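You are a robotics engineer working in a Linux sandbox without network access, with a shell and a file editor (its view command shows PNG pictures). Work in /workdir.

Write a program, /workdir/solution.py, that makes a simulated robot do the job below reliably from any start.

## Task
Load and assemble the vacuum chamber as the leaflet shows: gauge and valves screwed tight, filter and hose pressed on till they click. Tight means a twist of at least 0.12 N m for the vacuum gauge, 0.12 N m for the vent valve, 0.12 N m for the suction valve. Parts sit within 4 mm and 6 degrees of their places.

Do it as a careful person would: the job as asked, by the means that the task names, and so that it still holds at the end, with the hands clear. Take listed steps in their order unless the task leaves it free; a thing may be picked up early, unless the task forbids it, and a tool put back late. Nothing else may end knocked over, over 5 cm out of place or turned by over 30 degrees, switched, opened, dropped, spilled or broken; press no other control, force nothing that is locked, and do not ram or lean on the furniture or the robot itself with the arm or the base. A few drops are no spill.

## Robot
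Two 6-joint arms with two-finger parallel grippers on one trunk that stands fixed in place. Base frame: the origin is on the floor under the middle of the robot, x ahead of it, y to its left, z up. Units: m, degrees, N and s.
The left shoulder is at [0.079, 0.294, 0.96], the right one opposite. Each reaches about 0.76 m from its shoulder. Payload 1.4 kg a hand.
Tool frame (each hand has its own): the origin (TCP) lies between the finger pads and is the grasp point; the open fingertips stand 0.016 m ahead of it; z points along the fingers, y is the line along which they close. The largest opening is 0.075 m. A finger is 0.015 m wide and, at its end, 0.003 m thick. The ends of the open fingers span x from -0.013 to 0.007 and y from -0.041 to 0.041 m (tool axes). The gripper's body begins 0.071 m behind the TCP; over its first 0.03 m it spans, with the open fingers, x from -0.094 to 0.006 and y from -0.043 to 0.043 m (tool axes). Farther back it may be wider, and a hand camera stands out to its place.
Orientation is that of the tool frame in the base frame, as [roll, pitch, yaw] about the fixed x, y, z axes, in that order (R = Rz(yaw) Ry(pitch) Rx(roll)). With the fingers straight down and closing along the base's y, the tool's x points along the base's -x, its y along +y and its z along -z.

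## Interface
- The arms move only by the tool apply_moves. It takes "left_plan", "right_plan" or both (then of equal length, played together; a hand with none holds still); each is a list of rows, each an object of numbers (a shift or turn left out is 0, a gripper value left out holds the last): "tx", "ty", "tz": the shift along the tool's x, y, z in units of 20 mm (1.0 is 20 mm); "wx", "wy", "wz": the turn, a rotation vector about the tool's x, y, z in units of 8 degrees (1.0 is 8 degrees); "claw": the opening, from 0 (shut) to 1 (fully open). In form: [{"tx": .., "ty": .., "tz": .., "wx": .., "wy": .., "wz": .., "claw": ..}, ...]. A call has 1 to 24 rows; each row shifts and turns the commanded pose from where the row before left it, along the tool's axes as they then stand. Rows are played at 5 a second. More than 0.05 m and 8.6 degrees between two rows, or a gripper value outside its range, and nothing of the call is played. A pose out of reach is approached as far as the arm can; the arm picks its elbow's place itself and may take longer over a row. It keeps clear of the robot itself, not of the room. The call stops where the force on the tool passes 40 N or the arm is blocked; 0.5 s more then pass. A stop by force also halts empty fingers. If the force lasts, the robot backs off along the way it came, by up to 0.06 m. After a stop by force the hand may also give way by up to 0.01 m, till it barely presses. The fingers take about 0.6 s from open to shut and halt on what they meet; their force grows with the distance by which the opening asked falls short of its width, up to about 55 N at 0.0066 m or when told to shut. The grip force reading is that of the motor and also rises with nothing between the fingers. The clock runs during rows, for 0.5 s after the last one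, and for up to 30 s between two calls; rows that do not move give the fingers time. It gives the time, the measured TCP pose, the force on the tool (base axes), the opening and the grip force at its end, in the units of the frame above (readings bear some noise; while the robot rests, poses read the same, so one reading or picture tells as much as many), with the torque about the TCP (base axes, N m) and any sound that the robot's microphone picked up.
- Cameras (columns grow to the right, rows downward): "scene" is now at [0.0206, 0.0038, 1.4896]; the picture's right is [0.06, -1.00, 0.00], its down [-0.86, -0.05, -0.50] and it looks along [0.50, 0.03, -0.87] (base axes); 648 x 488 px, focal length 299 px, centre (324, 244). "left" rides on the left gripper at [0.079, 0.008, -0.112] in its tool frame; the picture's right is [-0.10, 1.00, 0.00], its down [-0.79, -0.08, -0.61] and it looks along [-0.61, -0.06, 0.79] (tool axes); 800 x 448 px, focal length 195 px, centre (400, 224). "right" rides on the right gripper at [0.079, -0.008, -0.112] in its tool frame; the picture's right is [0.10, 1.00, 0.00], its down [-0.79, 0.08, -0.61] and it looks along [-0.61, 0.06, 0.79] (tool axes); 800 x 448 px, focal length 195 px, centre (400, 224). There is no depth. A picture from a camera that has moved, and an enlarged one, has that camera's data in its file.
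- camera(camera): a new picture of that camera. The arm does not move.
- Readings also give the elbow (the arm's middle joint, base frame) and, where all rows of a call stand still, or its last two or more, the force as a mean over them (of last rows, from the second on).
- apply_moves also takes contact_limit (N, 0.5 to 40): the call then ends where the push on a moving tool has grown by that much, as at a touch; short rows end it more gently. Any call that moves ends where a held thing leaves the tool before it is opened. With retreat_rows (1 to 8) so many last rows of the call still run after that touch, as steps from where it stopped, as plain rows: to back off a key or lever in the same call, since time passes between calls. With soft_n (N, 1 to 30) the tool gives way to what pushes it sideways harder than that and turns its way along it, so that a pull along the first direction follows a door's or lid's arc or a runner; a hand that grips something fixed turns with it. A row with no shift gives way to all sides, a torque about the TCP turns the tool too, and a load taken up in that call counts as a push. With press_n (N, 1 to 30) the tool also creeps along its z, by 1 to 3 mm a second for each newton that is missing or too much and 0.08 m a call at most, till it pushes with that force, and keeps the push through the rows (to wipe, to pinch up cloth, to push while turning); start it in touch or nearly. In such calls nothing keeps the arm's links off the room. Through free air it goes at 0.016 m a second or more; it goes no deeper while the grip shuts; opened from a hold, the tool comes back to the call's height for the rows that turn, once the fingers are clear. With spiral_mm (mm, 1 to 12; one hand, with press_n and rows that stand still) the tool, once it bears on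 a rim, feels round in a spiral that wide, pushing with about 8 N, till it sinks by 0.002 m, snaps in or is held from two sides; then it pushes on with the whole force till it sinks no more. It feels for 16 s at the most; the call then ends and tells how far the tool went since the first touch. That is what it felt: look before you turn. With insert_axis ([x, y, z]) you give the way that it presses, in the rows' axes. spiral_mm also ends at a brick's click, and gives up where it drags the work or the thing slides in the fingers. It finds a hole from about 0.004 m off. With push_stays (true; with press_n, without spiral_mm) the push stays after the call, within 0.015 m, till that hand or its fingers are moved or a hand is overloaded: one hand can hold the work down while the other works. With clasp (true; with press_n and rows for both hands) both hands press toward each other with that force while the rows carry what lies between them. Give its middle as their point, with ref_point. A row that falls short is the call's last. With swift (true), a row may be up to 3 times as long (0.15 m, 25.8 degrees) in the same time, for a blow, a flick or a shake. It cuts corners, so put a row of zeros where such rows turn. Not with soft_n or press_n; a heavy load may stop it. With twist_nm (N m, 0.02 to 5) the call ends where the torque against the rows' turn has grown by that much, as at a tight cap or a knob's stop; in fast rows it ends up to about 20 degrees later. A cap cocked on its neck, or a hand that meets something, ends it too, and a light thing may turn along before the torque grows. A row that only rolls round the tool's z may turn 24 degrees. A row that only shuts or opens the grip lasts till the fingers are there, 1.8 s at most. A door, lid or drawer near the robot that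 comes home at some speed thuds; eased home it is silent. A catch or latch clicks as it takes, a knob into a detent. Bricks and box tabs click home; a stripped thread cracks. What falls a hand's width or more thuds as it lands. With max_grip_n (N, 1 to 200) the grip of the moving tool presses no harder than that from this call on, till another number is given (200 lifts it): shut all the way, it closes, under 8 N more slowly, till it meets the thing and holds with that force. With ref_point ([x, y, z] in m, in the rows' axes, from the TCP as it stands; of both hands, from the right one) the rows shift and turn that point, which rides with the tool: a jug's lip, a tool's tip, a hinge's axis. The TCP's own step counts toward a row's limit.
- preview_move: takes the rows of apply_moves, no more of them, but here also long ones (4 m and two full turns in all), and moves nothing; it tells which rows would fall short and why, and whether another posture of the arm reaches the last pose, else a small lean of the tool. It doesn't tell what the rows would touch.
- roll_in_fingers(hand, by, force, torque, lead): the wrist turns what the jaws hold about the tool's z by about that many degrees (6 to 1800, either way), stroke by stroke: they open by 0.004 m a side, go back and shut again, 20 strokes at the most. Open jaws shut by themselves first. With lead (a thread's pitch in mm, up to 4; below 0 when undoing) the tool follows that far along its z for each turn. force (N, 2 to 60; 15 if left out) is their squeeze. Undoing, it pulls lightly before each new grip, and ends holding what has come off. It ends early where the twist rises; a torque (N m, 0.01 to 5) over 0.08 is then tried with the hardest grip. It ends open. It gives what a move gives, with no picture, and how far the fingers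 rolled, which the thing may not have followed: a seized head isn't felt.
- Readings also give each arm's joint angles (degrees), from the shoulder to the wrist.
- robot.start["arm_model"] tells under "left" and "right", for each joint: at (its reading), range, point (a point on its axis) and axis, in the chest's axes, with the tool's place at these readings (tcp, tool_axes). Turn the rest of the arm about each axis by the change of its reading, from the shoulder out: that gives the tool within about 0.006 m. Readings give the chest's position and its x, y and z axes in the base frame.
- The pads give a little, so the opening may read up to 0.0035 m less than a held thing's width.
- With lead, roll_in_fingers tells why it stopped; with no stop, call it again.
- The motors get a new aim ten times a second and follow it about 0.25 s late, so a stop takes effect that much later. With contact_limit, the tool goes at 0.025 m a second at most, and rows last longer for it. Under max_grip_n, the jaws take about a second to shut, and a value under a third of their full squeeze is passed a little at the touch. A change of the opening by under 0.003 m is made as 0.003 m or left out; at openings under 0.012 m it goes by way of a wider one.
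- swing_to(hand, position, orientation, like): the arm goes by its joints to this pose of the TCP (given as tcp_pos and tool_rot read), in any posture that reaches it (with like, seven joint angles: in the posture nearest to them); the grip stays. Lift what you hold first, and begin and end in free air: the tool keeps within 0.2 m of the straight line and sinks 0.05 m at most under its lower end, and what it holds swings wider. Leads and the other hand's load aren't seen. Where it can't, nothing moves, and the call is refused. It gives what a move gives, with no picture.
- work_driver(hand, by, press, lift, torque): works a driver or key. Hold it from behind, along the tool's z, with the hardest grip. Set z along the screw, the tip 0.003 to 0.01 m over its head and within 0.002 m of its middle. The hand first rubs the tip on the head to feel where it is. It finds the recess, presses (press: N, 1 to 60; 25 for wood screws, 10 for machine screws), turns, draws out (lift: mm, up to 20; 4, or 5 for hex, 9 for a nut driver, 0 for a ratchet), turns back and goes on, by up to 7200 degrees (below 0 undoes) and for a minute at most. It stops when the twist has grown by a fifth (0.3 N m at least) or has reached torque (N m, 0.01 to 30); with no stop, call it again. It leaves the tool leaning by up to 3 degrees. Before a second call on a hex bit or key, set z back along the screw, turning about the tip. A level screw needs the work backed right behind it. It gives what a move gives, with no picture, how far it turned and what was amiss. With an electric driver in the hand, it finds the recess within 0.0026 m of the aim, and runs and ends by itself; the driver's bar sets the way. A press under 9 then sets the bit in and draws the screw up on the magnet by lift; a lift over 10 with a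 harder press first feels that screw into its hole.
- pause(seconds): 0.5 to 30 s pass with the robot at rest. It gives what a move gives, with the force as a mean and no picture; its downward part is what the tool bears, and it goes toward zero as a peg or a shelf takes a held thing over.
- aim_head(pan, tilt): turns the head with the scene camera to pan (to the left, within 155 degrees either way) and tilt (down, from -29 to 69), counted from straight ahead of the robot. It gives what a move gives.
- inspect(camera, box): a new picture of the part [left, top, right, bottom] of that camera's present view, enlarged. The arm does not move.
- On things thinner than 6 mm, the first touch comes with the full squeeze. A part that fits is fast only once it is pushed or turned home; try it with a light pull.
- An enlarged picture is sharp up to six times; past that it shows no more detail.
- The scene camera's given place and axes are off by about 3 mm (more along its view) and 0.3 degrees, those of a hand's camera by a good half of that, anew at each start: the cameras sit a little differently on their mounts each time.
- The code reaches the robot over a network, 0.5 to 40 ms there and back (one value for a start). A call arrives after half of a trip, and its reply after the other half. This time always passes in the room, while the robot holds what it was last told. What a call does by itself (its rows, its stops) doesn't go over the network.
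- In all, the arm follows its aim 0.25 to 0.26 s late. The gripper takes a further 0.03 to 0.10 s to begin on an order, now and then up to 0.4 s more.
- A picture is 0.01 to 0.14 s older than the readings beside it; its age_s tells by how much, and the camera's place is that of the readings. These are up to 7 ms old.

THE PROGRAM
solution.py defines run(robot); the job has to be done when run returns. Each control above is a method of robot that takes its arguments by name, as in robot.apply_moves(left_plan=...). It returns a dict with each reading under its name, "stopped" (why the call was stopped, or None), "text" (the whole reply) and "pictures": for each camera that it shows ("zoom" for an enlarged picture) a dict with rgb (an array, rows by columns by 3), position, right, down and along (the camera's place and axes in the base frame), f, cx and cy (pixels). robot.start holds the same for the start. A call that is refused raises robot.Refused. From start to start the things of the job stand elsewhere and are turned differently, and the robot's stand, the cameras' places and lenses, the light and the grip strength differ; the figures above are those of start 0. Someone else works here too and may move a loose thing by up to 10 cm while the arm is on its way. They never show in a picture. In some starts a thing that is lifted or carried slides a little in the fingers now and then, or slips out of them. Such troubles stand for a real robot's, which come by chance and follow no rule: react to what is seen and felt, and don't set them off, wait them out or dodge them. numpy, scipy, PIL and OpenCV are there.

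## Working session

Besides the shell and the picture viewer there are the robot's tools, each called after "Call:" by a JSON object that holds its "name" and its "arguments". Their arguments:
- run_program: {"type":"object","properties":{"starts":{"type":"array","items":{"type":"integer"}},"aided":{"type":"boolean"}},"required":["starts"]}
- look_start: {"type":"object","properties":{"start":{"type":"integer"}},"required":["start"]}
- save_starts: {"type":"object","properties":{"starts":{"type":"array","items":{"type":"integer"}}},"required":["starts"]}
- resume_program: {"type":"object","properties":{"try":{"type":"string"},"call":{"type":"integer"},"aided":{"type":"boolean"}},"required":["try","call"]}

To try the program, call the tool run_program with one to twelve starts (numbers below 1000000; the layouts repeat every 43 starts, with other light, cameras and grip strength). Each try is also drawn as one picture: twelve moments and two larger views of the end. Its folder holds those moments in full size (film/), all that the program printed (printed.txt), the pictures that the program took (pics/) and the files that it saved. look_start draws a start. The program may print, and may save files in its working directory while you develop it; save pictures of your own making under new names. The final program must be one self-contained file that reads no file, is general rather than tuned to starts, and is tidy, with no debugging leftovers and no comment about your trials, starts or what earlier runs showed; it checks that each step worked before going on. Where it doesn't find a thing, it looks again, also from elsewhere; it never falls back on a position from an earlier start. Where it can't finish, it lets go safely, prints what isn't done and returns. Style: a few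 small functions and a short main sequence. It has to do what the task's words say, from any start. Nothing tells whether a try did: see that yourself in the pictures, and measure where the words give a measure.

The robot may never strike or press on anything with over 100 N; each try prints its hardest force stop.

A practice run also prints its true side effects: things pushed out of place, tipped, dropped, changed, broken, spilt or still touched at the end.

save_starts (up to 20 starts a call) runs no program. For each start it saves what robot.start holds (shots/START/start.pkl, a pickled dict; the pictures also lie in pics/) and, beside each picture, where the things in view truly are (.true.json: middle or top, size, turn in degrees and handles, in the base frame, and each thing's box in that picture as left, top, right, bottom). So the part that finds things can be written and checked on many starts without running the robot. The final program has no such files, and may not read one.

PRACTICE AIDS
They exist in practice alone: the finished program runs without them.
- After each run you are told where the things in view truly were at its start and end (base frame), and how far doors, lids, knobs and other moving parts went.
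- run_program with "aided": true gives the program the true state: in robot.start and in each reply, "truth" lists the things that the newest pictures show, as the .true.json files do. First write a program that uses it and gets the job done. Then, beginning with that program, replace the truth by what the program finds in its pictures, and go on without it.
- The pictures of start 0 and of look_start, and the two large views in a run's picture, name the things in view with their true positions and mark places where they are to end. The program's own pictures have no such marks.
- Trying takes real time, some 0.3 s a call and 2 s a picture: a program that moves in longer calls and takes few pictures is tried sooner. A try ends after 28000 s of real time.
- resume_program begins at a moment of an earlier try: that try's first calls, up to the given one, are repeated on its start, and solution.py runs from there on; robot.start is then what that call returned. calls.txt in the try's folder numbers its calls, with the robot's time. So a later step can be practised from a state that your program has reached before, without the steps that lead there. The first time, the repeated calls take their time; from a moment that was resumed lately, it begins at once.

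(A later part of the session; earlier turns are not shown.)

```bash
cd /workdir && cat src/h_find.py; cat hooks.py x5.py build.py
```

```text
# ---------------------------------------------------------------- finding the parts

CELL = 0.002
CLEAR = 0.42
PERCHES = {'carrier': [6], 'first cup': [10], 'second cup': [10], 'gasket': [74.5], 'lid': [83], 'filter': [100, 150], 'coupler': [100, 150]}


def likeness(picture, pixels, colours):
    """For each of these colours, how much each of a grid of pixels looks like it (0 to 1)."""
    seen, maps = picture.inside(pixels, 1), picture.sample(pixels) - picture.cast
    grey = seen & (np.abs(maps[..., 1:]) < 0.12).all(-1)
    maps[..., 0] = np.clip(maps[..., 0] - np.median(maps[grey, 0] if grey.any() else maps[..., 0]), -0.65, 0.75)

    def like(colour):
        if colour == 'edge':
            return np.tanh(8 * np.hypot(*np.gradient(maps[..., 0])))
        mean, width = np.float32(COLOURS[colour])
        return np.exp(-0.5 * (((maps - mean) / width) ** 2).sum(-1))
    return {colour: like(colour) * seen for colour in colours}


def square(middle, pitch, half):
    return middle + pitch * np.stack(np.meshgrid(*[np.arange(-half, half + 1)] * 2), -1)


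def plan_view(picture, z, colour):
    """The points of a grid over the bench at that height, and how much each looks like this colour."""
    points = np.stack(np.meshgrid(np.arange(0.12, 0.86, CELL), np.arange(-0.64, 0.74, CELL), [z], indexing='ij'), -1)[:, :, 0]
    small = picture.reduced(picture.on_level(picture.size / 2, z), 1.6 / CELL)
    return points, likeness(small, small.project(points), [colour])[colour]


def unblocked(picture, points, blockers):
    """Which of these points are seen with none of the blockers on the line of sight."""
    rays = unit(points - picture.camera.p).reshape(-1, 3)
    return np.all([np.ones(len(rays), bool), *(body.hit(picture.camera.p, rays)[0] > 8 for body in blockers)], 0).reshape(points.shape[:-1])


def patches(picture, mark, floor, blockers):
    """Where the picture shows patches like this mark, the clearest first."""
    colour, height, inner, outer, _ = mark
    points, like = plan_view(picture, floor + height / 1000, colour)
    n = int((outer + 12) / 1000 / CELL)
    r = np.hypot(*np.mgrid[-n:n + 1, -n:n + 1]) * CELL * 1000
    within, around = (r >= inner) & (r <= outer), (r > outer + 3) & (r < outer + 12)
    response = cv2.filter2D(like, -1, within / within.sum() - 0.5 * around / around.sum(), borderType=cv2.BORDER_CONSTANT)
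    peaks = (response == ndimage.maximum_filter(response, min(n, 20) - 2)) & (response > 0.06)
    points = points[peaks][np.argsort(-response[peaks])]
    return points[unblocked(picture, points, blockers)]


def trace(picture, part, T, grid):
    """For each colour of the part, which pixels of the grid would show it."""
    colours = Body(T, part.solids).hit(picture.camera.p, picture.rays(grid.reshape(-1, 2)))[1].reshape(*grid.shape[:2], 3)
    return {c: np.float32((colours == COLOURS[c][0]).all(-1)) for c in part.colours}


def paint(picture, part, T, grid):
    """A quicker trace for parts without hollows."""
    labels, eye = np.full(grid.shape[:2], 99, np.uint8), carry(inv(T), picture.camera.p)
    for solid in part.solids if part.level else sorted(part.solids, key=lambda s: -length(s.corners.mean(0) - eye)):
        cells = (picture.project(carry(T, solid.corners)) - grid[0, 0]) / (grid[1, 1] - grid[0, 0])
        cv2.fillConvexPoly(labels, cv2.convexHull(np.int32(cells * 16)), list(COLOURS).index(solid.colour), shift=4)
    return {c: np.float32(labels == list(COLOURS).index(c)) for c in part.colours}


def match(picture, part, centre, turns, reach):
    """The pose within reach of centre, in one of these orientations, in which the part's colours match best."""
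    cell = part.radius / 24
    picture = picture.reduced(centre, 2 / cell)
    middle, pitch, slack = picture.project(centre), cell * picture.scale(centre), int(reach / cell)
    like, grid = likeness(picture, square(middle, pitch, 30 + slack), part.colours), square(middle, pitch, 30)
    best, strict = (-np.inf, None), part.level and part.holds
    for R in turns:
        masks = (trace if len(turns) == 1 else paint)(picture, part, frame(R, centre - R @ part.pivot), grid)
        areas = [(cv2.matchTemplate(like[c], mask, cv2.TM_CCORR), mask.sum() + 1e-3) for c, mask in masks.items()]
        _, score, _, place = cv2.minMaxLoc(sum(n ** 0.3 * np.log(0.05 + np.abs(met) / n) if strict else met - 0.25 * n for met, n in areas))
        if score > best[0]:
            best = score, frame(R, picture.on_level(middle + pitch * (np.array(place) - slack), centre[2]) - R @ part.pivot)
    return best[1]


def colour_share(picture, part, blockers):
    """How well the part's colours are seen where they should be (0 to 1); small patches count nearly as much as large ones."""
    picture = picture.reduced(part.middle, 60 / part.radius)
    grid = square(picture.project(part.middle), part.radius / 30 * picture.scale(part.middle), 36)
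    like, rays = likeness(picture, grid, part.colours), picture.rays(grid.reshape(-1, 2))
    shown = np.all([picture.inside(grid).ravel(), *(body.hit(picture.camera.p, rays)[0] > length(part.middle - picture.camera.p) for body in blockers)], 0)
    masks = {c: (mask > 0) & shown.reshape(mask.shape) for c, mask in trace(picture, part, part.T, grid).items()}
    shares = [(np.log(0.05 + like[c][mask].mean()), mask.sum() ** 0.3) for c, mask in masks.items() if mask.sum() > 12]
    return float(np.exp(sum(s * w for s, w in shares) / sum(w for _, w in shares))) if shares else 0.7 * (not masks)


def resting_turns(part, tilts):
    """The orientations in which a part may lie, at these tilts."""
    if part.level:
        return [turn(UP, spin) for spin in part.spins]
    return [turn(UP, yaw) @ turn([0, 1, 0], tilt) @ turn(UP, spin)
            for tilt in tilts for yaw in (range(0, 360, 15) if tilt % 180 else [0]) for spin in part.spins[::6]]


def spin_to_fit(picture, part, blockers=(), within=180):
    """Turns a part about its axis to where its edges agree best with the picture."""
    start, small = part.T, picture.reduced(part.middle, 60 / part.radius)

    def score(spin):
        part.T = spun(start, spin)
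        outline = Outline(small, part, blockers)
        return (outline.agreement() - 0.3) * outline.weight.sum()
    spins = wrap(np.array(part.spins), len(part.spins) * part.spins.step)
    part.T = spun(start, max(spins[np.abs(spins) <= within], key=score))


def put_down(picture, part, floor, supports):
    """Slides a part along the line of sight to the lowest place over the floor where it is clear of the supports."""
    sight = part.middle - picture.camera.p
    part.T = shifted(part.T, sight / sight[2] * (floor - (part.p[2] if part.level else part.hull[:, 2].min())))
    while not part.level and clearance(carry(part.T, part.skin), 0, supports, 0) < -0.003:
        part.T = shifted(part.T, sight / sight[2] * 0.002)


def doubt_of(part, sideways=5, height=3):
    return spread(12 if not part.level else 0.5 if part.p[2] < TABLE + 0.04 else 6, 12 if len(part.spins) > 1 or not part.level else 0, sideways, height)


def settle(picture, part, blockers, reach, within=180):
    """Fits a part that is no more than reach (mm) off to the picture; tells how well it fits (0 to 1)."""
    fit(picture, part, doubt_of(part, max(reach, 5)), blockers, (reach, reach / 2))
    if part.holds and len(part.spins) > 1 and within:
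        spin_to_fit(picture, part, blockers, within)
    fit(picture, part, doubt_of(part, 3, 2), blockers, (2, 1, 0.5) if picture.scale(part.middle) > 3000 else (2, 1))
    return (agreement(picture, part, blockers) * colour_share(picture, part, blockers)) ** 0.5


def try_at(picture, part, point, reach, floor, blockers, tilts):
    """Seeks a part, however it is turned, near this point; tells how well it fits."""
    centre = flat(point) + (floor + part.pivot[2]) * UP if part.level else picture.on_level(picture.project(point), floor + 0.014)
    turns = resting_turns(part, tilts)
    part.T = match(picture, part, centre, turns, reach) if part.colours else frame(turns[0], centre - part.pivot)
    return settle(picture, part, blockers, max(3, 60 * part.radius)) if colour_share(picture, part, blockers) > 0.15 else 0.0


def overlap(picture, part, other):
    """Whether a sighting of a part is only the other part seen again."""
    if part.level:
        sight = unit(part.middle - picture.camera.p)
        return length(np.cross(sight, other.middle - picture.camera.p)) < 0.5 * max(part.radius, other.radius)
    return unblocked(picture, carry(part.T, part.skin), [other]).mean() < 0.35


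def locate(picture, parts, others, floor=TABLE):
    """Seeks parts that lie at this height, apart from the others; the clearest sightings count first."""
    found = []
    for part in parts:
        for mark in part.marks:
            for point in patches(picture, mark, floor, others)[:4 if part.level else 10]:
                found.append((try_at(picture, part, point, mark[4] / 1000, floor, others, part.rests), part, part.T))
        part.T, part.score = None, 0
    for score, part, T in sorted(found, key=lambda sighting: -sighting[0]):
        if part.T is None and score > 0.25:
            part.T, part.score = T, score
            if any(overlap(picture, part, other) for other in others + parts if other is not part and other.T is not None):
                part.T, part.score = None, 0


def scan(robot, name, camera=None):
    """A sharp picture of the bench, put together from enlarged pieces of a camera's view."""
    wide = Picture.of(robot.camera(camera=name)['pictures'][name])
    wide.camera = camera or wide.camera
    size, rgb = wide.size // 4, cv2.resize(wide.rgb, None, fx=4, fy=4, interpolation=cv2.INTER_LINEAR)
    pixels = wide.project([(x, y, TABLE) for x in np.arange(0.18, 0.75, 0.04) for y in np.arange(-0.56, 0.66, 0.04)])
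    for left, top in (np.unique(pixels[wide.inside(pixels)] // size, axis=0) * size).astype(int).tolist():
        right, bottom = (size + (left, top)).tolist()
        piece = robot.inspect(camera=name, box=[left, top, right, bottom])['pictures']['zoom']['rgb']
        window = rgb[4 * top:4 * bottom, 4 * left:4 * right]
        window[:] = cv2.convertScaleAbs(cv2.resize(piece, window.shape[1::-1]), alpha=np.median(window) / max(np.median(piece), 1))
    bottom = int(np.clip(pixels[:, 1].max() + 30, 30, wide.size[1]))
    return Picture(rgb[:4 * bottom], 4 * wide.f, 4 * wide.centre + 1.5, wide.camera)


def perches(part):
    """The heights in and on the chamber at which a part may have been left."""
    return [TABLE + height / 1000 for height in PERCHES.get(part.name, [100])]


def search(bench, picture, parts, heights=(TABLE,)):
    """Seeks these parts in a picture; each keeps its clearest sighting."""
    for floor, group in product(heights, [[part] for part in parts if part.level] + [[part for part in parts if not part.level]]):
        supports = [part for part in [bench.parts['holder'], *bench.chamber() * (floor > TABLE)] if part.T is not None and part not in group]
        former = [(part.score, part.T) for part in group]
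        locate(picture, group, bench.known(*supports, *group), floor)
        for part, (score, T) in zip(group, former):
            if part.score > max(score, CLEAR * (floor > TABLE)):
                put_down(picture, part, floor, supports)
            else:
                part.score, part.T = score, T


def off_its_seat(picture, lid):
    """Whether the lid, as it has just been seen, lies beside the gasket's middle."""
    fits, gasket = [], Body(None, lid.base.solids)
    for gasket.T in (lid.base.T, frame(p=lid.p - 0.0085 * UP)):
        fit(picture, gasket, spread(0.3, 0, 5, 1), [], (6, 3, 1.5))
        fits.append((agreement(picture, gasket), length(flat(gasket.p - lid.p))))
    return max(fits)[1] > 0.007


def follow_chamber(bench, picture):
    """Finds the chamber again, with all that is in and on it."""
    chamber, lid = bench.chamber(), bench.parts['lid']
    guide = next(bench.parts[name] for name in ('lid', 'gasket', 'pot') if bench.parts[name] in chamber)
    before, score = guide.T, guide.score
    locate(picture, [guide], [], before[2, 3])
    if guide is lid and lid.score > CLEAR and off_its_seat(picture, lid):
        lid.base = None
        return
    shift = flat(guide.p - before[:3, 3]) if guide.score > CLEAR else np.zeros(3)
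    guide.T, guide.score = before, score
    for part in chamber if length(shift) > 0.005 else ():
        part.T = shifted(part.T, shift)
    for part in [part for part in chamber if part.level and len(part.spins) > 1][-1:] if length(shift) > 0.015 else ():
        before = part.T
        spin_to_fit(picture, part, chamber, 60)
        for other in chamber:
            other.T = other.T if other is part else part.T @ inv(before) @ other.T


def find_hose(bench, picture):
    """Notes where the hose runs, apart from its end at the coupler."""
    points, like = plan_view(picture, TABLE + 0.008, 'blue')
    blue = like > 0.3
    points = points[ndimage.binary_opening(blue, np.ones((2, 2))) & ~ndimage.binary_dilation(ndimage.binary_opening(blue, np.ones((9, 9))), iterations=5)]
    points = points[unblocked(picture, points, [part for part in bench.known() if 'blue' in part.colours or part.name == 'leaflet'])]
    for part in bench.known():
        if 'blue' in part.colours and not part.level:
            points = points[np.linalg.norm(points - part.middle, axis=1) > 0.04]
    bench.hose = Cloud(points)


def front_of(picture, pot):
    """The bearing of the pot's label, if that is toward the robot, else of the robot."""
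    bearings = np.arange(110, 250, 0.5)
    wall = np.array([[pot.p + 0.08 * heading(b) + z * UP for b in bearings] for z in np.arange(0.03, 0.056, 0.002)])
    yellow = ((picture.sample(picture.project(wall)) - picture.cast)[..., 2] > 0.3).mean(0)
    label = np.convolve(np.minimum(yellow, 0.5) - 0.25, np.ones(101), 'same')
    return bearings[label.argmax()] if label.max() > 12 else 180


def find_room(bench, picture):
    """Notes bare spots on the bench, among the things."""
    points, like = plan_view(picture, TABLE, 'edge')
    bare = ndimage.maximum_filter(ndimage.uniform_filter(like, 4), 31) < 0.45
    places = [part.middle[:2] for part in bench.known() if part.score > CLEAR or part.level] + ([] if bench.area is None else list(bench.area.points))
    if len(places) < 4:
        raise Trouble('the parts are not seen')
    bench.area, spots = Delaunay(places), points[::18, ::18][bare[::18, ::18]]
    bench.spots = spots[(bench.area.find_simplex(spots[:, None, :2] + ring_points(0.02, 0, 4)[:, :2]) >= 0).all(1)]


def survey(bench):
    """Finds everything anew with the head's camera."""
    with suppress(Trouble):
        park(bench)
    picture, pot = scan(bench.robot, 'scene'), bench.parts['pot']
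    for part in bench.known(*bench.chamber()):
        part.T, part.score = None, 0
    if pot.T is not None:
        follow_chamber(bench, picture)
    search(bench, picture, [part for part in bench.parts.values() if part.T is None and part.base is None])
    for part in bench.parts.values():
        if part.holds and not part.base and part.score < CLEAR:
            search(bench, picture, [part], perches(part))
    if bench.chamber() == [pot]:
        pot.T = frame(turn(UP, front_of(picture, pot) + 90), pot.p)
    find_hose(bench, picture)
    find_room(bench, picture)
    return picture


def look_from(bench, arm, x, y):
    """A sharp picture of the bench from the camera of a hand, taken over this place."""
    park(bench, *(other for other in bench.arms if other is not arm))
    travel(bench, arm, tool_down([x, y * SIDE[arm.hand], TABLE + 0.23], 0, 20 + 150 * max(0, x - 0.45)))
    return scan(bench.robot, arm.hand, Body(arm.tool @ arm.eye))


def look_for(bench, part):
    """Seeks a part that has not been seen clearly, from nearer and from other sides, on the bench and on the chamber."""
    for (x, y), arm in product(((0.58, 0.2), (0.42, 0.42), (0.36, 0.12)), bench.arms):
        if part.score > CLEAR or part.base:
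            break
        with suppress(Trouble):
            search(bench, look_from(bench, arm, x, y), [part], [TABLE, *perches(part)])
    if part.T is None:
        raise Trouble(f'the {part.name} is nowhere to be seen')
    part.score = max(part.score, CLEAR + 0.01)


def wrist_guess(arm, picture, parts, blockers):
    """Offsets of the wrist's joints that bring the parts' outlines near to the picture's edges."""
    outlines = [Outline(picture, part, blockers) for part in parts]
    points, normals, contrast = [np.vstack(x)[::3] for x in zip(*((o.points(), o.normals(), unit(o.contrast)) for o in outlines))]
    coarse = picture.reduced(points.mean(0), picture.scale(points.mean(0)) / 3)

    def score(offsets):
        arm.set_errors(np.r_[0, 0, 0, offsets, np.zeros(9)])
        picture.camera.T = arm.tool @ arm.eye
        pixels = coarse.project(points)[None]
        return np.tanh(3 * ((coarse.sample(pixels + 0.6 * normals) - coarse.sample(pixels - 0.6 * normals))[0] * contrast).sum(1)).sum()
    score(max(product(np.arange(-6, 6.1, 1.2), repeat=3), key=score))


def calibrate(bench, arm):
    """Learns the arm's errors from how its camera sees the large parts."""
    parts, sightings, side = [part for part in bench.known() if part.level and (part.holds or part.name == 'pot')], [], -SIDE[arm.hand]

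    def misfit(errors):
        arm.set_errors(errors * ERROR_SPREAD)
        misses = [errors]
        for q, read, points, seen in sightings:
            local = carry(inv(arm.corrected(q, read) @ arm.eye), points)
            misses.append(np.cross(local, unit(seen)).ravel() / 0.001 * (6 / len(points)) ** 0.5)
        return np.concatenate(misses)

    for x, y, yaw, pitch in ((0.42, 0.14, 25, 15), (0.42, 0.1, 95, 5), (0.45, 0.08, 35, 40), (0.42, 0.16, -50, 5)):
        travel(bench, arm, tool_down([x, -side * y, TABLE + 0.18], side * yaw, pitch))
        picture, hand = arm.look(), arm.bodies()[:1]
        if not sightings:
            wrist_guess(arm, picture, parts, [*hand, *parts])
        fit(picture, picture.camera, spread(1, 1, 5, 5), hand, (10, 5, 2.5), parts)
        outlines = [o for o in (Outline(picture, part, [*hand, *parts]) for part in parts) if o.agreement() > 0.4]
        if len(outlines) > 1:
            points = np.vstack([o.points()[::8] for o in outlines])
            sightings.append((arm.q, arm.read, points, carry(inv(picture.camera.T), points)))
            misfit(least_squares(misfit, arm.errors / ERROR_SPREAD, diff_step=1e-3, x_scale=1.0).x)
    if len(sightings) < 2:
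        raise Trouble(f'the {arm.hand} camera does not see the parts')
    park(bench, arm)
import sys, time, os, traceback, pickle, glob; sys.path.insert(0,'/workdir/src')
import dev
LOG=None; R=None; B=None; PICS=[]; DEPTH=[0,0]; TAKEN=[]; CASES=("inspect_part","inspect_load","inspect_chamber","sits")
def say(*a):
    global LOG
    if LOG is None: LOG=open('out.txt','a')
    print('[%d %ds]'%(R.n,R.t)+' '*DEPTH[0],*a,file=LOG,flush=True)
def mm(v): return (np.asarray(v)*1000).round(1)
TRUE={'pot':'chamber pot','carrier':'cup carrier','first cup':'silicone cup','second cup':'silicone cup','gasket':'rim gasket','lid':'chamber lid','gauge':'vacuum gauge','filter':'air filter','coupler':'hose coupler','holder':'fittings holder'}
def true_of(part,T=None):
    L=[t for t in (T or R.truth) if t['name']==TRUE.get(part.name,part.name)]
    return min(L,key=lambda t:length(t['centre']-part.middle) if part.T is not None else 0) if L else None
def mid(p): return carry(p.T,[*p.pivot[:2],p.pivot[2]])
def err(part):
    t=true_of(part); return 'none' if not t or part.T is None else '%s tilt %.0f/%.0f'%(mm(mid(part)-t['centre']),angle(part.axis,UP),t['tilt'])
def txt(r): return ' | '.join(l for l in r['text'].split('\n') if not l.startswith(('left_','right_','chest','head','left joints','right joints','time_s')))
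def pose_txt(arm,T): return '%s %s pitch %.0f yaw %.0f'%(arm.hand,mm(T[:3,3]).round(),np.degrees(np.arctan2(-T[2,0],-T[2,2])),wrap(bearing(T[:3,1])-90))
_look=Arm.look
def look(self,points=None):
    p=_look(self,points); PICS.append(p); del PICS[:-3]; TAKEN.append((cv2.imencode('.png',np.uint8(p.rgb),[16,1])[1],p.f,p.centre,p.camera.T)); return p
Arm.look=look
def overlay(tag,parts):
    p=PICS[-1]; blockers=B.blockers(); os_=[Outline(p,b,blockers) for b in parts if b.T is not None]
    name='f%04d_%s.jpg'%(R.n,tag.replace(' ','_')); cv2.imwrite(name,dev.draw(p,os_,gain=min(2.5,110/np.median(p.rgb))),[1,75])
    return '%s %s'%(name,[round(agreement(p,b,blockers),2) for b in parts if b.T is not None])
def traced(name,after=None,quiet=False):
    f=globals()[name]
    def g(*a,**k):
        t=time.process_time(); names=[getattr(x,'name',getattr(x,'hand','')) for x in a if hasattr(x,'name') or hasattr(x,'hand')]
        if not quiet: say('>',name,*names)
        DEPTH[0]+=1; r=None; case=name in CASES and snapshot((B,a,k,R.truth)); n0=R.n; del TAKEN[:len(TAKEN)*(not DEPTH[1])]; DEPTH[1]+=bool(case)
        try:
            r=f(*a,**k); return r
        except Trouble as e: say('TROUBLE in',name,e); raise
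        finally:
            DEPTH[0]-=1; DEPTH[1]-=bool(case)
            if case and not DEPTH[1]: pickle.dump((name,case,TAKEN[:],R.truth),open('case_%04d_%s.pkl'%(R.n,name),'wb'))
            if after:
                try: say('<',name,*names,after(r,*a,**k))
                except Exception as e: say('<',name,'?',repr(e)[:60])
    globals()[name]=g
traced('inspect_part',lambda r,b,a,p:(overlay('part_'+p.name,[p]),err(p)),True)
traced('inspect_load',lambda r,b,a:(overlay('load_'+a.load.name,[a.load]),err(a.load),'w %.1f'%(1000*a.width)),True)
traced('inspect_chamber',lambda r,b,a,p,*k:(overlay('base_'+p.name,[p]+[o for o in b.chamber() if o is not p]),err(p),'yaw %.1f/%s'%(bearing(p.T[:3,0]),(true_of(p) or {}).get('yaw')),a.load and 'rel %s'%mm(carry(inv(p.T),a.load.p))),True)
traced('sits',lambda r,b,a,p,base,off,*k:(r,overlay('sits_'+p.name,[p]),err(p),mm((inv(base.T@off)@p.T)[:3,3])),True)
traced('approach',lambda r,*a:'%s cost %.1f open %.0f hold %s -> %s'%(pose_txt(r[0].arm,r[0].part.T@r[0].pose),r[0].cost,1000*r[0].opening,mm(r[0].pose[:3,3]),pose_txt(r[0].arm,r[1]@r[0].pose)))
traced('survey',lambda r,b:' '.join('%s %s'%(p.name[:4],'---' if p.T is None else int(length(mm(flat(p.middle-true_of(p)['centre'])))) if true_of(p) else '?') for p in b.parts.values() if not p.base),True)
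traced('search',lambda r,b,pic,ps,*h:' '.join('%s %.2f %s'%(p.name,p.score,err(p)) for p in ps) if len(ps)==1 else '',True)
traced('calibrate',lambda r,b,a:(a.errors[:6].round(1),mm(a.errors[6:9])),True)
traced('best_stroke',lambda r,*a:(pose_txt(r[0],r[1]),r[2]),True)
traced('wind',lambda r,arm,s,sw,loose:('at %.0f +%.0f'%(0.86*1080-loose,r[0]),r[1],'w %.1f'%(1000*arm.width),' '.join(STEPS[-8:]),STEPS.clear()),True)
for n in ('pick','lay_down','line_up','draw_out','lift_hose_off','stand_on','take_hold','tighten','clear_hands','put_back','shift_aside','move_roughly','push_home','look_from','true_up'):
    if n in globals(): traced(n)
STEPS=[]
_swing=swing
def swing(arm,T,first,last,press=0.0,**o):
    r=_swing(arm,T,first,last,press,**o)
    if press: STEPS.append('%.1f%s/%.2f'%(wrap(bearing(T[:3,1])-bearing(arm.tool[:3,1])-last),'!'*bool(r),arm.reply[arm.hand+'_moment'][2]))
    return r
_line=Arm.line
def line(self,goal,step=0.015,press=0.0,**o):
    r=_line(self,goal,step,press,**o)
    if sys._getframe(1).f_code.co_name=='push_home': say('press',press,'off',mm(self.tool[:3,3]-goal[:3,3]),'deg %.1f'%gap(self.tool,goal)[1],'F',self.reply[self.hand+'_wrist_force'],'w %.1f'%(1000*self.width),r)
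    return r
Arm.line=line
_note=Arm.note
def note(self,reply):
    _note(self,reply)
    odd=[l for l in reply.get('text','').split('\n') if l and not l.startswith(('left_','right_','chest','head','left joints','right joints','time_s'))]
    if R and R.n and odd: say('TEXT',' | '.join(odd)[:160])
    if R and R.t>globals().get('CAP',2000): say('CAP'); raise Stop
Arm.note=note
class Saver(pickle.Pickler):
    def persistent_id(s,o):
        if o is R: return 'robot'
        if isinstance(o,type) and globals().get(o.__name__) is o and o.__module__==Bench.__module__: return o.__name__
class Light(Saver):
    def persistent_id(s,o):
        if isinstance(o,np.ndarray) and o.ndim==3 and o.size>1e5: return 'BIG'
        return Saver.persistent_id(s,o)
BIG=None
def snapshot(x):
    import io
    f=io.BytesIO(); Light(f).dump(x); return f.getvalue()
class Loader(pickle.Unpickler):
    def persistent_load(s,n): return R if n=='robot' else globals()[n]
def save_state(tag):
    for a in B.arms: a.reply={k:v for k,v in a.reply.items() if k!='pictures'}
    Saver(open('state_%d.pkl'%R.n,'wb')).dump((B,tag)); say('STATE',R.n,tag)
def saving(step):
    def g(bench,part):
        save_state(part.name); step(bench,part); say('DONE',part.name)
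    g.__name__=step.__name__; return g
class Stop(Exception): pass
_Bench=Bench.__init__
def _init(self,robot):
    cv2.setNumThreads(1)
    global B
    B=self; _Bench(self,robot)
Bench.__init__=_init
_do_stage=do_stage
TROUBLES=[0]
_clear=clear_hands
def clear_hands(bench):
    TROUBLES[0]+=1
    if TROUBLES[0]>globals().get('MAXT',3): raise Stop
    _clear(bench)
def do_stage(bench,step,names,undone): _do_stage(bench,saving(step),names,undone)
_run=run
def final_truth():
    T=R.camera(camera='scene').get('truth') or []; pot=[t for t in T if t['name']=='chamber pot']
    for t in T:
        if t['name'] in TRUE.values() or 'valve' in t['name']: say('END',t['name'],mm(np.array(t['centre'])-(pot[0]['centre'] if pot else 0)),t['yaw'],t['tilt'])
def load_state(path,call):
    global B
    import io
    f=glob.glob('/workdir/runs/%s/state_%d.pkl'%(path,call))
    if f: B,tag=Loader(open(f[0],'rb')).load()
    else: B,tag=Loader(io.BytesIO(pickle.load(open(glob.glob('/workdir/runs/%s/case_%04d_*.pkl'%(path,call+1))[0],'rb'))[1])).load()[0],None
    now=R.pause(seconds=0.5)
    for a in B.arms: a.note(now)
    class Fake: start=dict(now,pictures={h:dict(rgb=np.zeros((64,64,3)),f=1,cx=0,cy=0,right=[1,0,0],down=[0,1,0],along=[0,0,1],position=[0,0,0]) for h in SIDE})
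    new=Bench.__new__(Bench); _Bench(new,Fake); B.trunk=new.trunk
    for k,v in vars(new).items(): vars(B).setdefault(k,v)
    for a,n in zip(B.arms,new.arms):
        for k,v in vars(n).items(): vars(a).setdefault(k,v)
    for n,p in new.parts.items():
        for k,v in vars(p).items():
            if k in ('holds','squeeze','hover','spare','marks','rests','spins') or k not in vars(B.parts[n]): setattr(B.parts[n],k,v)
    return B,tag
def go_on(bench,tag):
    undone=[n for _,names in STAGES for n in names]; undone=undone[undone.index(tag):]
    for step,names in STAGES:
        names=[n for n in names if n in undone]
        if names:
            if tag not in names and step in (screw_on,fit_gasket): survey(bench)
            do_stage(bench,step,names,undone)
    park(bench)
def run(robot):
    global R
    R=dev.Log(robot); t=time.process_time()
    try:
        if 'RESUME' in globals():
            state=load_state(*RESUME); globals().get('resumed',go_on)(*state)
        else: _run(R)
    except Stop: pass
    except Exception: say(traceback.format_exc()); print(traceback.format_exc()[-500:])
    say('cpu',round(time.process_time()-t)); final_truth()
MAXT=7; CAP=1900
import sys,glob
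core='\n\n'.join(open(f).read().rstrip('\n')+'\n' for f in sorted(glob.glob('/workdir/src/[a-z]_*.py')))
open('/workdir/core.py','w').write(core)
tail=''.join('\n\n'+open('/workdir/'+f).read() for f in sys.argv[1:])
open('/workdir/solution.py','w').write(core+tail)
```

```bash
cd /workdir && grep -H "cpu\|DONE" runs/035*/out.txt | awk '{print}' | cut -c1-90 | tail -70; cat bench1.py | head -60; cat mock.py
```

```text
runs/035_start1/out.txt:[58 124s] DONE carrier
runs/035_start1/out.txt:[89 196s] DONE first cup
runs/035_start1/out.txt:[135 324s] DONE second cup
runs/035_start1/out.txt:[196 458s] DONE gasket
runs/035_start1/out.txt:[227 521s] DONE lid
runs/035_start1/out.txt:[478 1025s] DONE suction valve
runs/035_start1/out.txt:[707 1496s] cpu 416
runs/035_start10/out.txt:[59 136s] DONE carrier
runs/035_start10/out.txt:[86 208s] DONE first cup
runs/035_start10/out.txt:[113 282s] DONE second cup
runs/035_start10/out.txt:[205 512s] DONE gasket
runs/035_start10/out.txt:[231 564s] DONE lid
runs/035_start10/out.txt:[346 767s] DONE gauge
runs/035_start10/out.txt:[706 1341s] DONE suction valve
runs/035_start10/out.txt:[899 1683s] DONE vent valve
runs/035_start10/out.txt:[932 1744s] DONE filter
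runs/035_start10/out.txt:[1013 1901s] cpu 578
runs/035_start15/out.txt:[58 129s] DONE carrier
runs/035_start15/out.txt:[80 169s] DONE first cup
runs/035_start15/out.txt:[107 240s] DONE second cup
runs/035_start15/out.txt:[143 313s] DONE gasket
runs/035_start15/out.txt:[168 362s] DONE lid
runs/035_start15/out.txt:[543 1099s] cpu 380
runs/035_start19/out.txt:[58 127s] DONE carrier
runs/035_start19/out.txt:[99 232s] DONE second cup
runs/035_start19/out.txt:[128 290s] DONE first cup
runs/035_start19/out.txt:[166 371s] DONE gasket
runs/035_start19/out.txt:[195 430s] DONE lid
runs/035_start19/out.txt:[384 806s] DONE suction valve
runs/035_start19/out.txt:[528 1032s] DONE vent valve
runs/035_start19/out.txt:[646 1259s] cpu 433
runs/035_start2/out.txt:[53 119s] DONE carrier
runs/035_start2/out.txt:[80 195s] DONE first cup
runs/035_start2/out.txt:[103 247s] DONE second cup
runs/035_start2/out.txt:[136 321s] DONE gasket
runs/035_start2/out.txt:[161 370s] DONE lid
runs/035_start2/out.txt:[346 779s] DONE suction valve
runs/035_start2/out.txt:[465 971s] DONE vent valve
runs/035_start2/out.txt:[778 1608s] cpu 381
runs/035_start26/out.txt:[61 136s] DONE carrier
runs/035_start26/out.txt:[87 188s] DONE first cup
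runs/035_start26/out.txt:[114 248s] DONE second cup
runs/035_start26/out.txt:[145 317s] DONE gasket
runs/035_start26/out.txt:[171 369s] DONE lid
runs/035_start26/out.txt:[355 662s] DONE gauge
runs/035_start26/out.txt:[966 1904s] cpu 588
runs/035_start31/out.txt:[181 485s] DONE carrier
runs/035_start31/out.txt:[216 573s] DONE first cup
runs/035_start31/out.txt:[262 697s] DONE second cup
runs/035_start31/out.txt:[308 702s] cpu 469
runs/035_start6/out.txt:[53 114s] DONE carrier
runs/035_start6/out.txt:[81 190s] DONE first cup
runs/035_start6/out.txt:[104 243s] DONE second cup
runs/035_start6/out.txt:[169 387s] DONE gasket
runs/035_start6/out.txt:[201 454s] DONE lid
runs/035_start6/out.txt:[380 791s] DONE suction valve
runs/035_start6/out.txt:[614 1195s] DONE gauge
runs/035_start6/out.txt:[753 1431s] DONE vent valve
runs/035_start6/out.txt:[970 1900s] cpu 491
runs/035_start64/out.txt:[76 178s] DONE carrier
runs/035_start64/out.txt:[102 239s] DONE first cup
runs/035_start64/out.txt:[124 289s] DONE second cup
runs/035_start64/out.txt:[161 373s] DONE gasket
runs/035_start64/out.txt:[192 439s] DONE lid
runs/035_start64/out.txt:[350 699s] DONE gauge
runs/035_start64/out.txt:[523 1019s] DONE vent valve
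runs/035_start64/out.txt:[821 1578s] cpu 486
"""replays in-hand sequences with the present estimator; python bench1.py tag names"""
from seq import *
import os,time
from multiprocessing import Pool
def tr(truth,name):
    t=[t for t in truth if t['name']==name]; return t[0] if t else None
def upgrade(B):
    new={p.name:p for p in kit()}
    for n,p in B.parts.items():
        for k,v in vars(new[n]).items(): vars(p).setdefault(k,v)
        if n!='lid' and os.environ.get('SHAPE'): p.shape(new[n].solids)
GS=[]
_fl=core.fit_load
def fl(picture,arm,tilt,moved,blockers):
    r=_fl(picture,arm,tilt,moved,blockers); o=Outline(picture.reduced(arm.load.middle,8000),arm.load,blockers); o.seen=lambda: np.ones(len(o.local))+0.15
    GS.append((tilt,moved,r[0],o.evidence(),angle(r[1][:3,2],UP))); return r
core.fit_load=fl
def replay(s):
    s=s[:7]
    cv2.setNumThreads(1); out=[]; state=None
    for e in s:
        name,B,a,k,pics,truth=load(e['f']); upgrade(B); arm=a[1]; p=arm.load
        if state: arm.held,p.sharp=state[:2]; vars(arm).update(state[2])
        elif 'take_up' in G: core.take_up(arm,p,arm.held)
        t0=time.process_time(); del GS[:]
        try: core.inspect_load(B,arm); ok=1
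        except Trouble: ok=0
        state=arm.held,p.sharp,{k:v for k,v in vars(arm).items() if k in ('taken',)}
        r=dict(f=e['f'],name=p.name,ok=ok,sharp=p.sharp,tilt=angle(p.axis,UP),true=e['t']['tilt'] if e['t'] else np.nan,pitch=np.degrees(np.arctan2(-arm.tool[2,0],-arm.tool[2,2])),cpu=time.process_time()-t0,T=p.T,rel=None,gs=GS[:],
               view=angle(p.axis,(arm.tool@arm.eye)[:3,3]-p.middle),slid=e['t'] and (p.middle-e['t']['centre'])*1000)
        n=int(e['f'].split('_')[-3]); g=e['f'].replace('%04d_inspect_load'%n,'%04d_inspect_chamber'%(n+1))
        if os.path.exists(g) and e['t'] and p.name in STUDS:
            T=p.T; lp=pics[0]; name,B,a,k,pics,truth=load(g); upgrade(B); arm=a[1]; arm.load.T=T; arm.held=state[0]; lid=a[2]; tl=tr(truth,'chamber lid')
            try:
                core.inspect_chamber(*a,**k)
                if 'inspect_port' in G: Arm.look=lambda s,points=None: lp; core.inspect_port(B,arm,lid)
                port=carry(lid.T,stud_of(p,0)[:3,3]); tport=np.array(tl['centre'])-0.0205*UP+turn(UP,bearing(lid.T[:3,0]))@stud_of(p,0)[:3,3]
                if tl['tilt']<2 and length(port-tport)<0.025:
                    d=(p.middle-port-(e['t']['centre']-tport))*1000; fwd=unit(flat(-arm.tool[:3,0] if r['pitch']<0 else -arm.tool[:3,0])); r['rel']=np.array([d@fwd,d@np.cross(UP,fwd),d[2]])
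            except Trouble: r['ok']=0
        out.append(r)
    return out
def report(R):
    rows=[r for s in R for r in s]
    for name in sorted({r['name'] for r in rows}):
        for lo,hi in ((-90,-55),(-55,-15),(-15,35),(35,90)):
            X=[r for r in rows if r['name']==name and lo<r['pitch']<=hi and r['true']<15 and (r['rel'] is not None or name not in STUDS)]
            if len(X)>3:
                te=np.array([abs(r['tilt']-r['true']) for r in X]); rel=np.array([r['rel'] for r in X if r['rel'] is not None] or [[0,0,0]])
                print('%-8s %4d n%3d tilt err %.1f/%.1f >3.5:%2d'%(name[:8],lo,len(X),np.median(te),np.percentile(te,90),(te>3.5).sum()),'rel med',np.median(rel,0).round(1),'p90 dev',np.percentile(np.abs(rel-np.median(rel,0)),90,axis=0).round(1),'lat p90 %.1f'%np.percentile(np.hypot(*rel[:,:2].T),90))
    print('not ok',sum(not r['ok'] for r in rows),'tilt>3.5',[r['f'][6:].replace('_start',':').replace('/case_',' ')[:10] for r in rows if r['ok'] and abs(r['tilt']-r['true'])>3.5],'cpu %.2f'%np.mean([r['cpu'] for r in rows]))
if __name__=='__main__':
    S=[s for s in sequences() if any(n in s[0]['name'] for n in sys.argv[2:])]
    with Pool(2) as P: R=P.map(replay,S,1)
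    pickle.dump(R,open('v/bench_%s.pkl'%sys.argv[1],'wb')); report(R)
"""dry run of the whole job with ideal arms, on surveyed layouts"""
from d1 import *; import core, traceback, glob, io, os
G=vars(core); out=[]; clock=[0.0]; VERB=os.environ.get('V')
def say(x):
    out.append(x)
    if VERB: print('%5d'%clock[0],x,flush=True)
def txt(arm,T): return '%s%+.0f'%(arm.hand[0],np.degrees(np.arctan2(-T[2,0],-T[2,2])))
def play(self,aims,opening=None,**o):
    poses=between([self.aim,*aims],0.045,8.3); clock[0]+=0.2*(len(poses)-1)+0.5*(1+(len(poses)-2)//24)
    q=solve_arm(self.hand,poses[-1])
    if q is None: raise Trouble('MOCK reach')
    self.aim=self.read=poses[-1]; self.q=q; self.reply={'text':''}
    if opening is not None:
        self.width=opening
        if opening==0:
            clock[0]+=1; p=min([p for p in B.known() if p.holds and p.T is not None],key=lambda p:min(abs(length(carry(inv(p.T),self.tool[:3,3])-[0,0,h[1]/1000])-h[0]/1000)+(p.base is not None and p.name=='gasket') for h in p.holds))
            self.width=(p.holds[0][2]/1000 if p.level or abs(self.tool[:3,1]@p.axis)<0.7 else 2*p.pivot[2])-0.001
def aim_for(self,q,drive=0,press=0):
    if press>17 and self.load: self.load.clicked=True
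    return chain(self.hand,np.clip(q,*JOINT_RANGE.T))[0]
Arm.play=play; Arm.aim_for=aim_for; Arm.look=lambda *a:None
def load_(b,a): a.load.T=a.tool@a.held
def part_(b,a,p):
    if not p.level and p.hull[:,2].min()<TABLE+0.02 and 100<angle(p.axis,UP)<110:
        T=p.T; p.T=lying_at(p,p.middle,turn(np.cross(UP,p.axis),p.rests[0]-angle(p.axis,UP))@T[:3,:3])
def sits_(b,a,p,base,off,*k): p.T=base.T@off; return True
_wind=wind
def wind_(arm,start,sweep,loose):
    g,s=_wind(arm,start,sweep,loose); return g,0.86*1080-loose+g>1040
def survey_(b):
    park(b); b.parts['lid'].base and setattr(b,'spots',SP)
def stop(b,p,m):
    if under_hose(b,p.p,p.corners[:,0].max()-0.004)>=10:
        say('HOSE'); m(b,p)
        if p.name=='carrier': b.hose=Cloud([])
G.update(inspect_load=load_,inspect_part=part_,inspect_chamber=lambda *a:0,sits=sits_,wind=wind_,survey=survey_,spin_to_fit=lambda *a:0,uncover=stop)
def wrap_(name,f):
    old=G[name]
    def g(*a,**k):
        f(*a,**k); return old(*a,**k)
    G[name]=g
wrap_('pick',lambda b,g,*a:say(txt(g.arm,g.part.T@g.pose)))
wrap_('lay_down',lambda b,a,goal:say(('^' if goal[2,2]>0.9 else '_')+(str(goal[:3,3].round(2)) if VERB else '')))
wrap_('move_roughly',lambda b,g,goal,*a:say('rough %s %s open %.0f to %s'%(txt(g.arm,g.part.T@g.pose),(g.part.T@g.pose)[:3,3].round(2),1000*g.opening,(goal@g.pose)[:3,3].round(2))))
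wrap_('line_up',lambda b,a,base,o:say('>'+txt(a,base.T@o@inv(a.held))[1:]))
wrap_('true_up',lambda b,lid:setattr(lid,'T',yawed(lid.T,-4)) if len(lid.solids)>24 else 0)
class L(pickle.Unpickler):
    def persistent_load(s,n): return G.get(n)
def layout(n):
    b=setup(0); f=sorted(glob.glob('runs/03[2-9]_start%d/state_*.pkl'%n),key=lambda f:int(f.split('_')[-1][:-4]))
    if os.path.exists('v/survey%d.pkl'%n): Ts,h,b.spots,b.area=pickle.load(open('v/survey%d.pkl'%n,'rb'))
    else: o,_=L(open(f[0],'rb')).load(); Ts,h,b.spots,b.area={k:p.T for k,p in o.parts.items()},o.hose.points,o.spots,o.area
    b.hose=Cloud(h)
    if n==17: Ts['suction valve']=frame(turn(UP,90)@turn([0,1,0],91),(0.595,0.005,0.751)); b.area=Delaunay([carry(T,b.parts[k].pivot)[:2] for k,T in Ts.items()]); b.spots=b.spots[b.area.find_simplex(b.spots[:,:2])>=0]
    for k,T in Ts.items(): b.parts[k].T=T
    return b
if __name__=='__main__':
  for n in map(int,sys.argv[1:]):
    B=b=layout(n); del out[:]; clock[0]=0; t0=time.time()
    g=np.array([(x,y,TABLE) for x in np.arange(0.2,0.7,0.036) for y in np.arange(-0.5,0.6,0.036)]); SP=g[(b.area.find_simplex(g[:,None,:2]+ring_points(0.02,0,4)[:,:2])>=0).all(1)]
    for step,names in STAGES:
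        if step is screw_on: survey_(b)
        for name in names:
            if os.environ.get('UPTO') and name==os.environ['UPTO']: break
            p=b.parts[name]; say('|'+name[:4])
            if p.T is None: say('UNSEEN'); p.T=frame(p=(0.3,-0.3,TABLE))
            try:
                p.score=b.parts['pot'].score=1
                try: attempt(b,step,p)
                except OutOfReach: say('SHIFTED'); b.hose=Cloud([]) if name=='coupler' else b.hose; attempt(b,step,p)
            except Trouble as e:
                say('FAIL(%s: %s)'%('/'.join(f.name for f in traceback.extract_tb(e.__traceback__)[1:] if f.name not in('g','stop')),e))
                for a in b.arms: a.load=None
                try: clear_hands(b)
                except Trouble as e: say('FAIL2(%s)'%e)
                if step in (screw_on,press_on) and p.T is not None: p.T=b.parts['lid'].T@stud_of(p,20.7 if step is screw_on else 61.4); b.parts['lid'].absorb(p)
        if os.environ.get('UPTO') in names: break
    print(n,'%.0fs/%.0fs'%(time.time()-t0,clock[0]),' '.join(out),flush=True)
```

```bash
cd /workdir && cat src/c_shapes.py; ls runs | tail -50; ls shots | head -50
```

```text
# ---------------------------------------------------------------- shapes

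# Log brightness, red against green and yellow against blue, each compared with the grey bench: mean and spread.
COLOURS = {
    'grey': ((0, 0, 0), None),
    'black': ((-0.65, 0, -0.03), (0.3, 0.08, 0.11)),
    'white': ((0.75, 0, 0), (0.27, 0.08, 0.1)),
    'brass': ((-0.2, 0.3, 0.85), (0.7, 0.14, 0.27)),
    'tan': ((0.14, 0.25, 0.47), (0.35, 0.07, 0.13)),
    'wood': ((0.45, 0.1, 0.27), (0.3, 0.1, 0.12)),
    'red': ((0, 1.0, 0.55), (0.6, 0.33, 0.22)),
    'blue': ((0, -0.37, -0.85), (0.6, 0.2, 0.35)),
    'green': ((0, -0.75, 0.18), (0.6, 0.28, 0.18)),
    'purple': ((-0.1, 0.35, -0.55), (0.7, 0.18, 0.24)),
}


def ring_points(radius, z, n, phase=0.0):
    a = np.radians(phase) + np.arange(n) * 2 * np.pi / n
    return np.c_[radius * np.cos(a), radius * np.sin(a), np.full(n, z)]


def planes(corners):
    return np.unique(ConvexHull(corners).equations.round(7), axis=0).astype(np.float32)


def segment(a, b, spacing):
    n = max(1, int(length(b - a) / spacing))
    return np.c_[a + np.outer((np.arange(n) + 0.5) / n, b - a), np.tile(unit(b - a), (n, 1))]


class Solid:
    """A convex piece of one colour, with its corners in metres."""
    place = np.eye(4)

    def __init__(self, colour, corners):
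        self.colour, self.corners = colour, np.array(corners, float)
        self.planes, self.bore = planes(self.corners), None

    def moved(self, T):
        solid = copy(self)
        solid.corners, solid.place = carry(T, self.corners), T @ self.place
        solid.planes, solid.bore = [None if faces is None else np.float32(faces @ inv(T)) for faces in (self.planes, self.bore)]
        return solid

    def edges(self, eye, spacing):
        """Points on the edges and the edges' directions."""
        on = np.abs(self.corners @ self.planes[:, :3].T + self.planes[:, 3]) < 1e-5
        pairs = zip(*np.nonzero(np.triu(on.astype(int) @ on.T >= 2, 1)))
        return [segment(self.corners[i], self.corners[j], spacing) for i, j in pairs]

    def distance(self, points):
        outside = (self.planes[:, :3] @ points.T + self.planes[:, 3:]).max(0)
        return outside if self.bore is None else np.maximum(outside, -(self.bore[:, :3] @ points.T + self.bore[:, 3:]).max(0))

    def skin(self, spacing):
        """Points all over the surface."""
        points = []
        for corners in self.corners[ConvexHull(self.corners).simplices]:
            n = int(np.ptp(corners, axis=0).max() / spacing) + 1
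            points.append(np.array([(i, j, n - i - j) for i in range(n + 1) for j in range(n + 1 - i)]) @ corners / n)
        points = np.vstack([self.corners, *points])
        first = np.unique((points / spacing).round(), axis=0, return_index=True)[1]
        return points[np.union1d(first, np.arange(len(self.corners)))]


class Round(Solid):
    """A cylinder, cone or tube along z. Heights, radii and bores are in millimetres, each one number or one for each end."""

    def __init__(self, colour, z, radius, bore=None, place=np.eye(4)):
        self.place, n = place, 48 if np.max(radius) > 50 else 20
        self.ends, *inner = [np.c_[z, np.broadcast_to(r, 2)] / 1000 for r in (radius, bore) if r is not None]
        self.rings = np.vstack([self.ends, *inner])
        hull = lambda ends: carry(place, np.vstack([ring_points(r * (1 + 3.3 / n ** 2), h, n) for h, r in ends]))
        super().__init__(colour, hull(self.ends))
        if inner:
            self.bore = planes(hull(inner[0]))
            self.bore = self.bore[np.abs(self.bore[:, :3] @ place[:3, 2]) < 0.99]

    def edges(self, eye, spacing):
        found = []
        for z, r in self.rings:
            n = max(12, int(2 * np.pi * r / spacing))
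            found.append(np.c_[ring_points(r, z, n), ring_points(1, 0, n, 90)])
        (z0, r0), (z1, r1) = self.ends
        eye = carry(inv(self.place), eye)
        cosine = (r0 + (r1 - r0) * (eye[2] - z0) / (z1 - z0)) / (np.hypot(*eye[:2]) + 1e-9)
        for side in (-1, 1) if abs(cosine) < 1 else ():
            out = heading(bearing(eye) + side * np.degrees(np.arccos(cosine)))
            found.append(segment(out * r0 + UP * z0, out * r1 + UP * z1, spacing))
        return [np.c_[carry(self.place, e[:, :3]), e[:, 3:] @ self.place[:3, :3].T] for e in found]


def box(colour, x, y, z):
    return Solid(colour, np.array(list(product(x, y, z))) / 1000)


def hexagon(colour, z0, z1, flats, phase=0.0, bevel=0.0):
    rings = {(z0, flats - 2 * bevel), (z0 + bevel, flats), (z1 - bevel, flats), (z1, flats - 2 * bevel)}
    return Solid(colour, np.vstack([ring_points(width / 3 ** 0.5, z, 6, phase) for z, width in sorted(rings)]) / 1000)


def span(faces, eye, rays, shrink):
    """Where rays enter and leave a convex piece, and through which faces."""
    toward = rays @ faces[:, :3].T
    t = -(faces[:, :3] @ eye + faces[:, 3] + np.float32(shrink)) / np.where(toward == 0, np.float32(1e-12), toward)
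    enter, leave = np.where(toward < 0, t, -9), np.where(toward >= 0, t, 9)
    return enter.max(1), leave.min(1), enter.argmax(1), leave.argmin(1)


def spread(tilt=0.0, spin=0.0, sideways=0.0, height=0.0, axes=np.eye(3)):
    """Uncertainty of a pose about and along these axes, from degrees and millimetres; the tilt may be one number or one for each axis."""
    return np.kron(np.eye(2), axes) * np.r_[np.radians([*np.broadcast_to(tilt, 2), spin]), np.array([sideways, sideways, height]) / 1000]


class Body:
    """Something with a pose: a thing made of solids, or a camera."""

    def __init__(self, T, solids=()):
        self.T, self.pivot = T, np.zeros(3)
        if solids:
            self.shape(solids)

    def shape(self, solids):
        self.solids, self.corners = solids, np.vstack([s.corners for s in solids])
        self.pivot = (self.corners.min(0) + self.corners.max(0)) / 2
        self.radius = np.linalg.norm(self.corners - self.pivot, axis=1).max()

    @property
    def p(self):
        return self.T[:3, 3]

    @property
    def axis(self):
        return self.T[:3, 2]

    @property
    def middle(self):
        return carry(self.T, self.pivot)

    @property
    def hull(self):
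        return carry(self.T, self.corners)

    def nudge(self, twist):
        R, middle = rot(twist[:3]), self.middle
        self.T = frame(R, middle + twist[3:] - R @ middle) @ self.T

    def distance(self, points):
        local = carry(inv(self.T), points)
        return np.min([solid.distance(local) for solid in self.solids], axis=0)

    def hit(self, eye, rays, shrink=0.0):
        """Distance, colour and surface normal of what each ray from the eye meets first."""
        eye, rays = np.float32(carry(inv(self.T), eye)), np.float32(rays @ self.T[:3, :3])
        depth, colour, normal = np.full(len(rays), 9.0), np.zeros((len(rays), 3)), np.zeros((len(rays), 3))
        if not (np.linalg.norm(np.cross(rays, self.pivot - eye), axis=1) < self.radius + 0.002).any():
            return depth, colour, normal
        for solid in self.solids:
            t, out, face, _ = span(solid.planes, eye, rays, shrink)
            facing = solid.planes[face, :3]
            if solid.bore is not None:
                a, b, _, face = span(solid.bore, eye, rays, -shrink)
                hollow = (a < t) & (t < b)
                t, facing = np.where(hollow, b, t), np.where(hollow[:, None], -solid.bore[face, :3], facing)
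            first = (t > 0) & (t < out) & (t < depth)
            depth[first], colour[first], normal[first] = t[first], COLOURS[solid.colour][0], facing[first]
        return depth, colour, normal


class Cloud:
    """Points that stand for a thin, bent thing."""
    middle, radius = np.zeros(3), np.inf

    def __init__(self, points):
        self.points = np.reshape(points, (-1, 3))
        self.tree = KDTree(self.points)

    def spaced(self, middle, nearest, farthest):
        """Some of the points, 15 mm apart, that are so far from middle; the nearest first."""
        chosen = []
        for point in sorted(self.points, key=lambda point: length(point - middle)):
            if nearest < length(point - middle) < farthest and all(length(point - other) > 0.015 for other in chosen):
                chosen.append(self.points[self.tree.query_ball_point(point, 0.007)].mean(0))
        return chosen

    def distance(self, points):
        distances = points[:, 2] - self.points[:, 2].max(initial=0)
        low = distances < 0.06
        distances[low] = self.tree.query(points[low], distance_upper_bound=0.1)[0]
        return distances
025_start2
025_start3
025_start5
025_start6
025_start7
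025_start9
026_start0
026_start11
026_start12
026_start16
026_start4
026_start9
027_start0
028_start0
029_start0
030_start0
030_start16
030_start4
031_start4
032_start13
032_start14
032_start17
032_start19
032_start20
032_start21
032_start22
032_start23
032_start24
032_start25
032_start4
032_start8
033_start23
034_start13
034_start14
034_start20
034_start21
034_start25
034_start3
034_start5
034_start7
035_start1
035_start10
035_start15
035_start19
035_start2
035_start26
035_start31
035_start6
035_start64
036_start2
0
1
10
11
12
13
14
15
16
17
18
19
2
20
21
22
23
24
25
26
27
28
29
3
30
31
4
5
6
7
8
9
```

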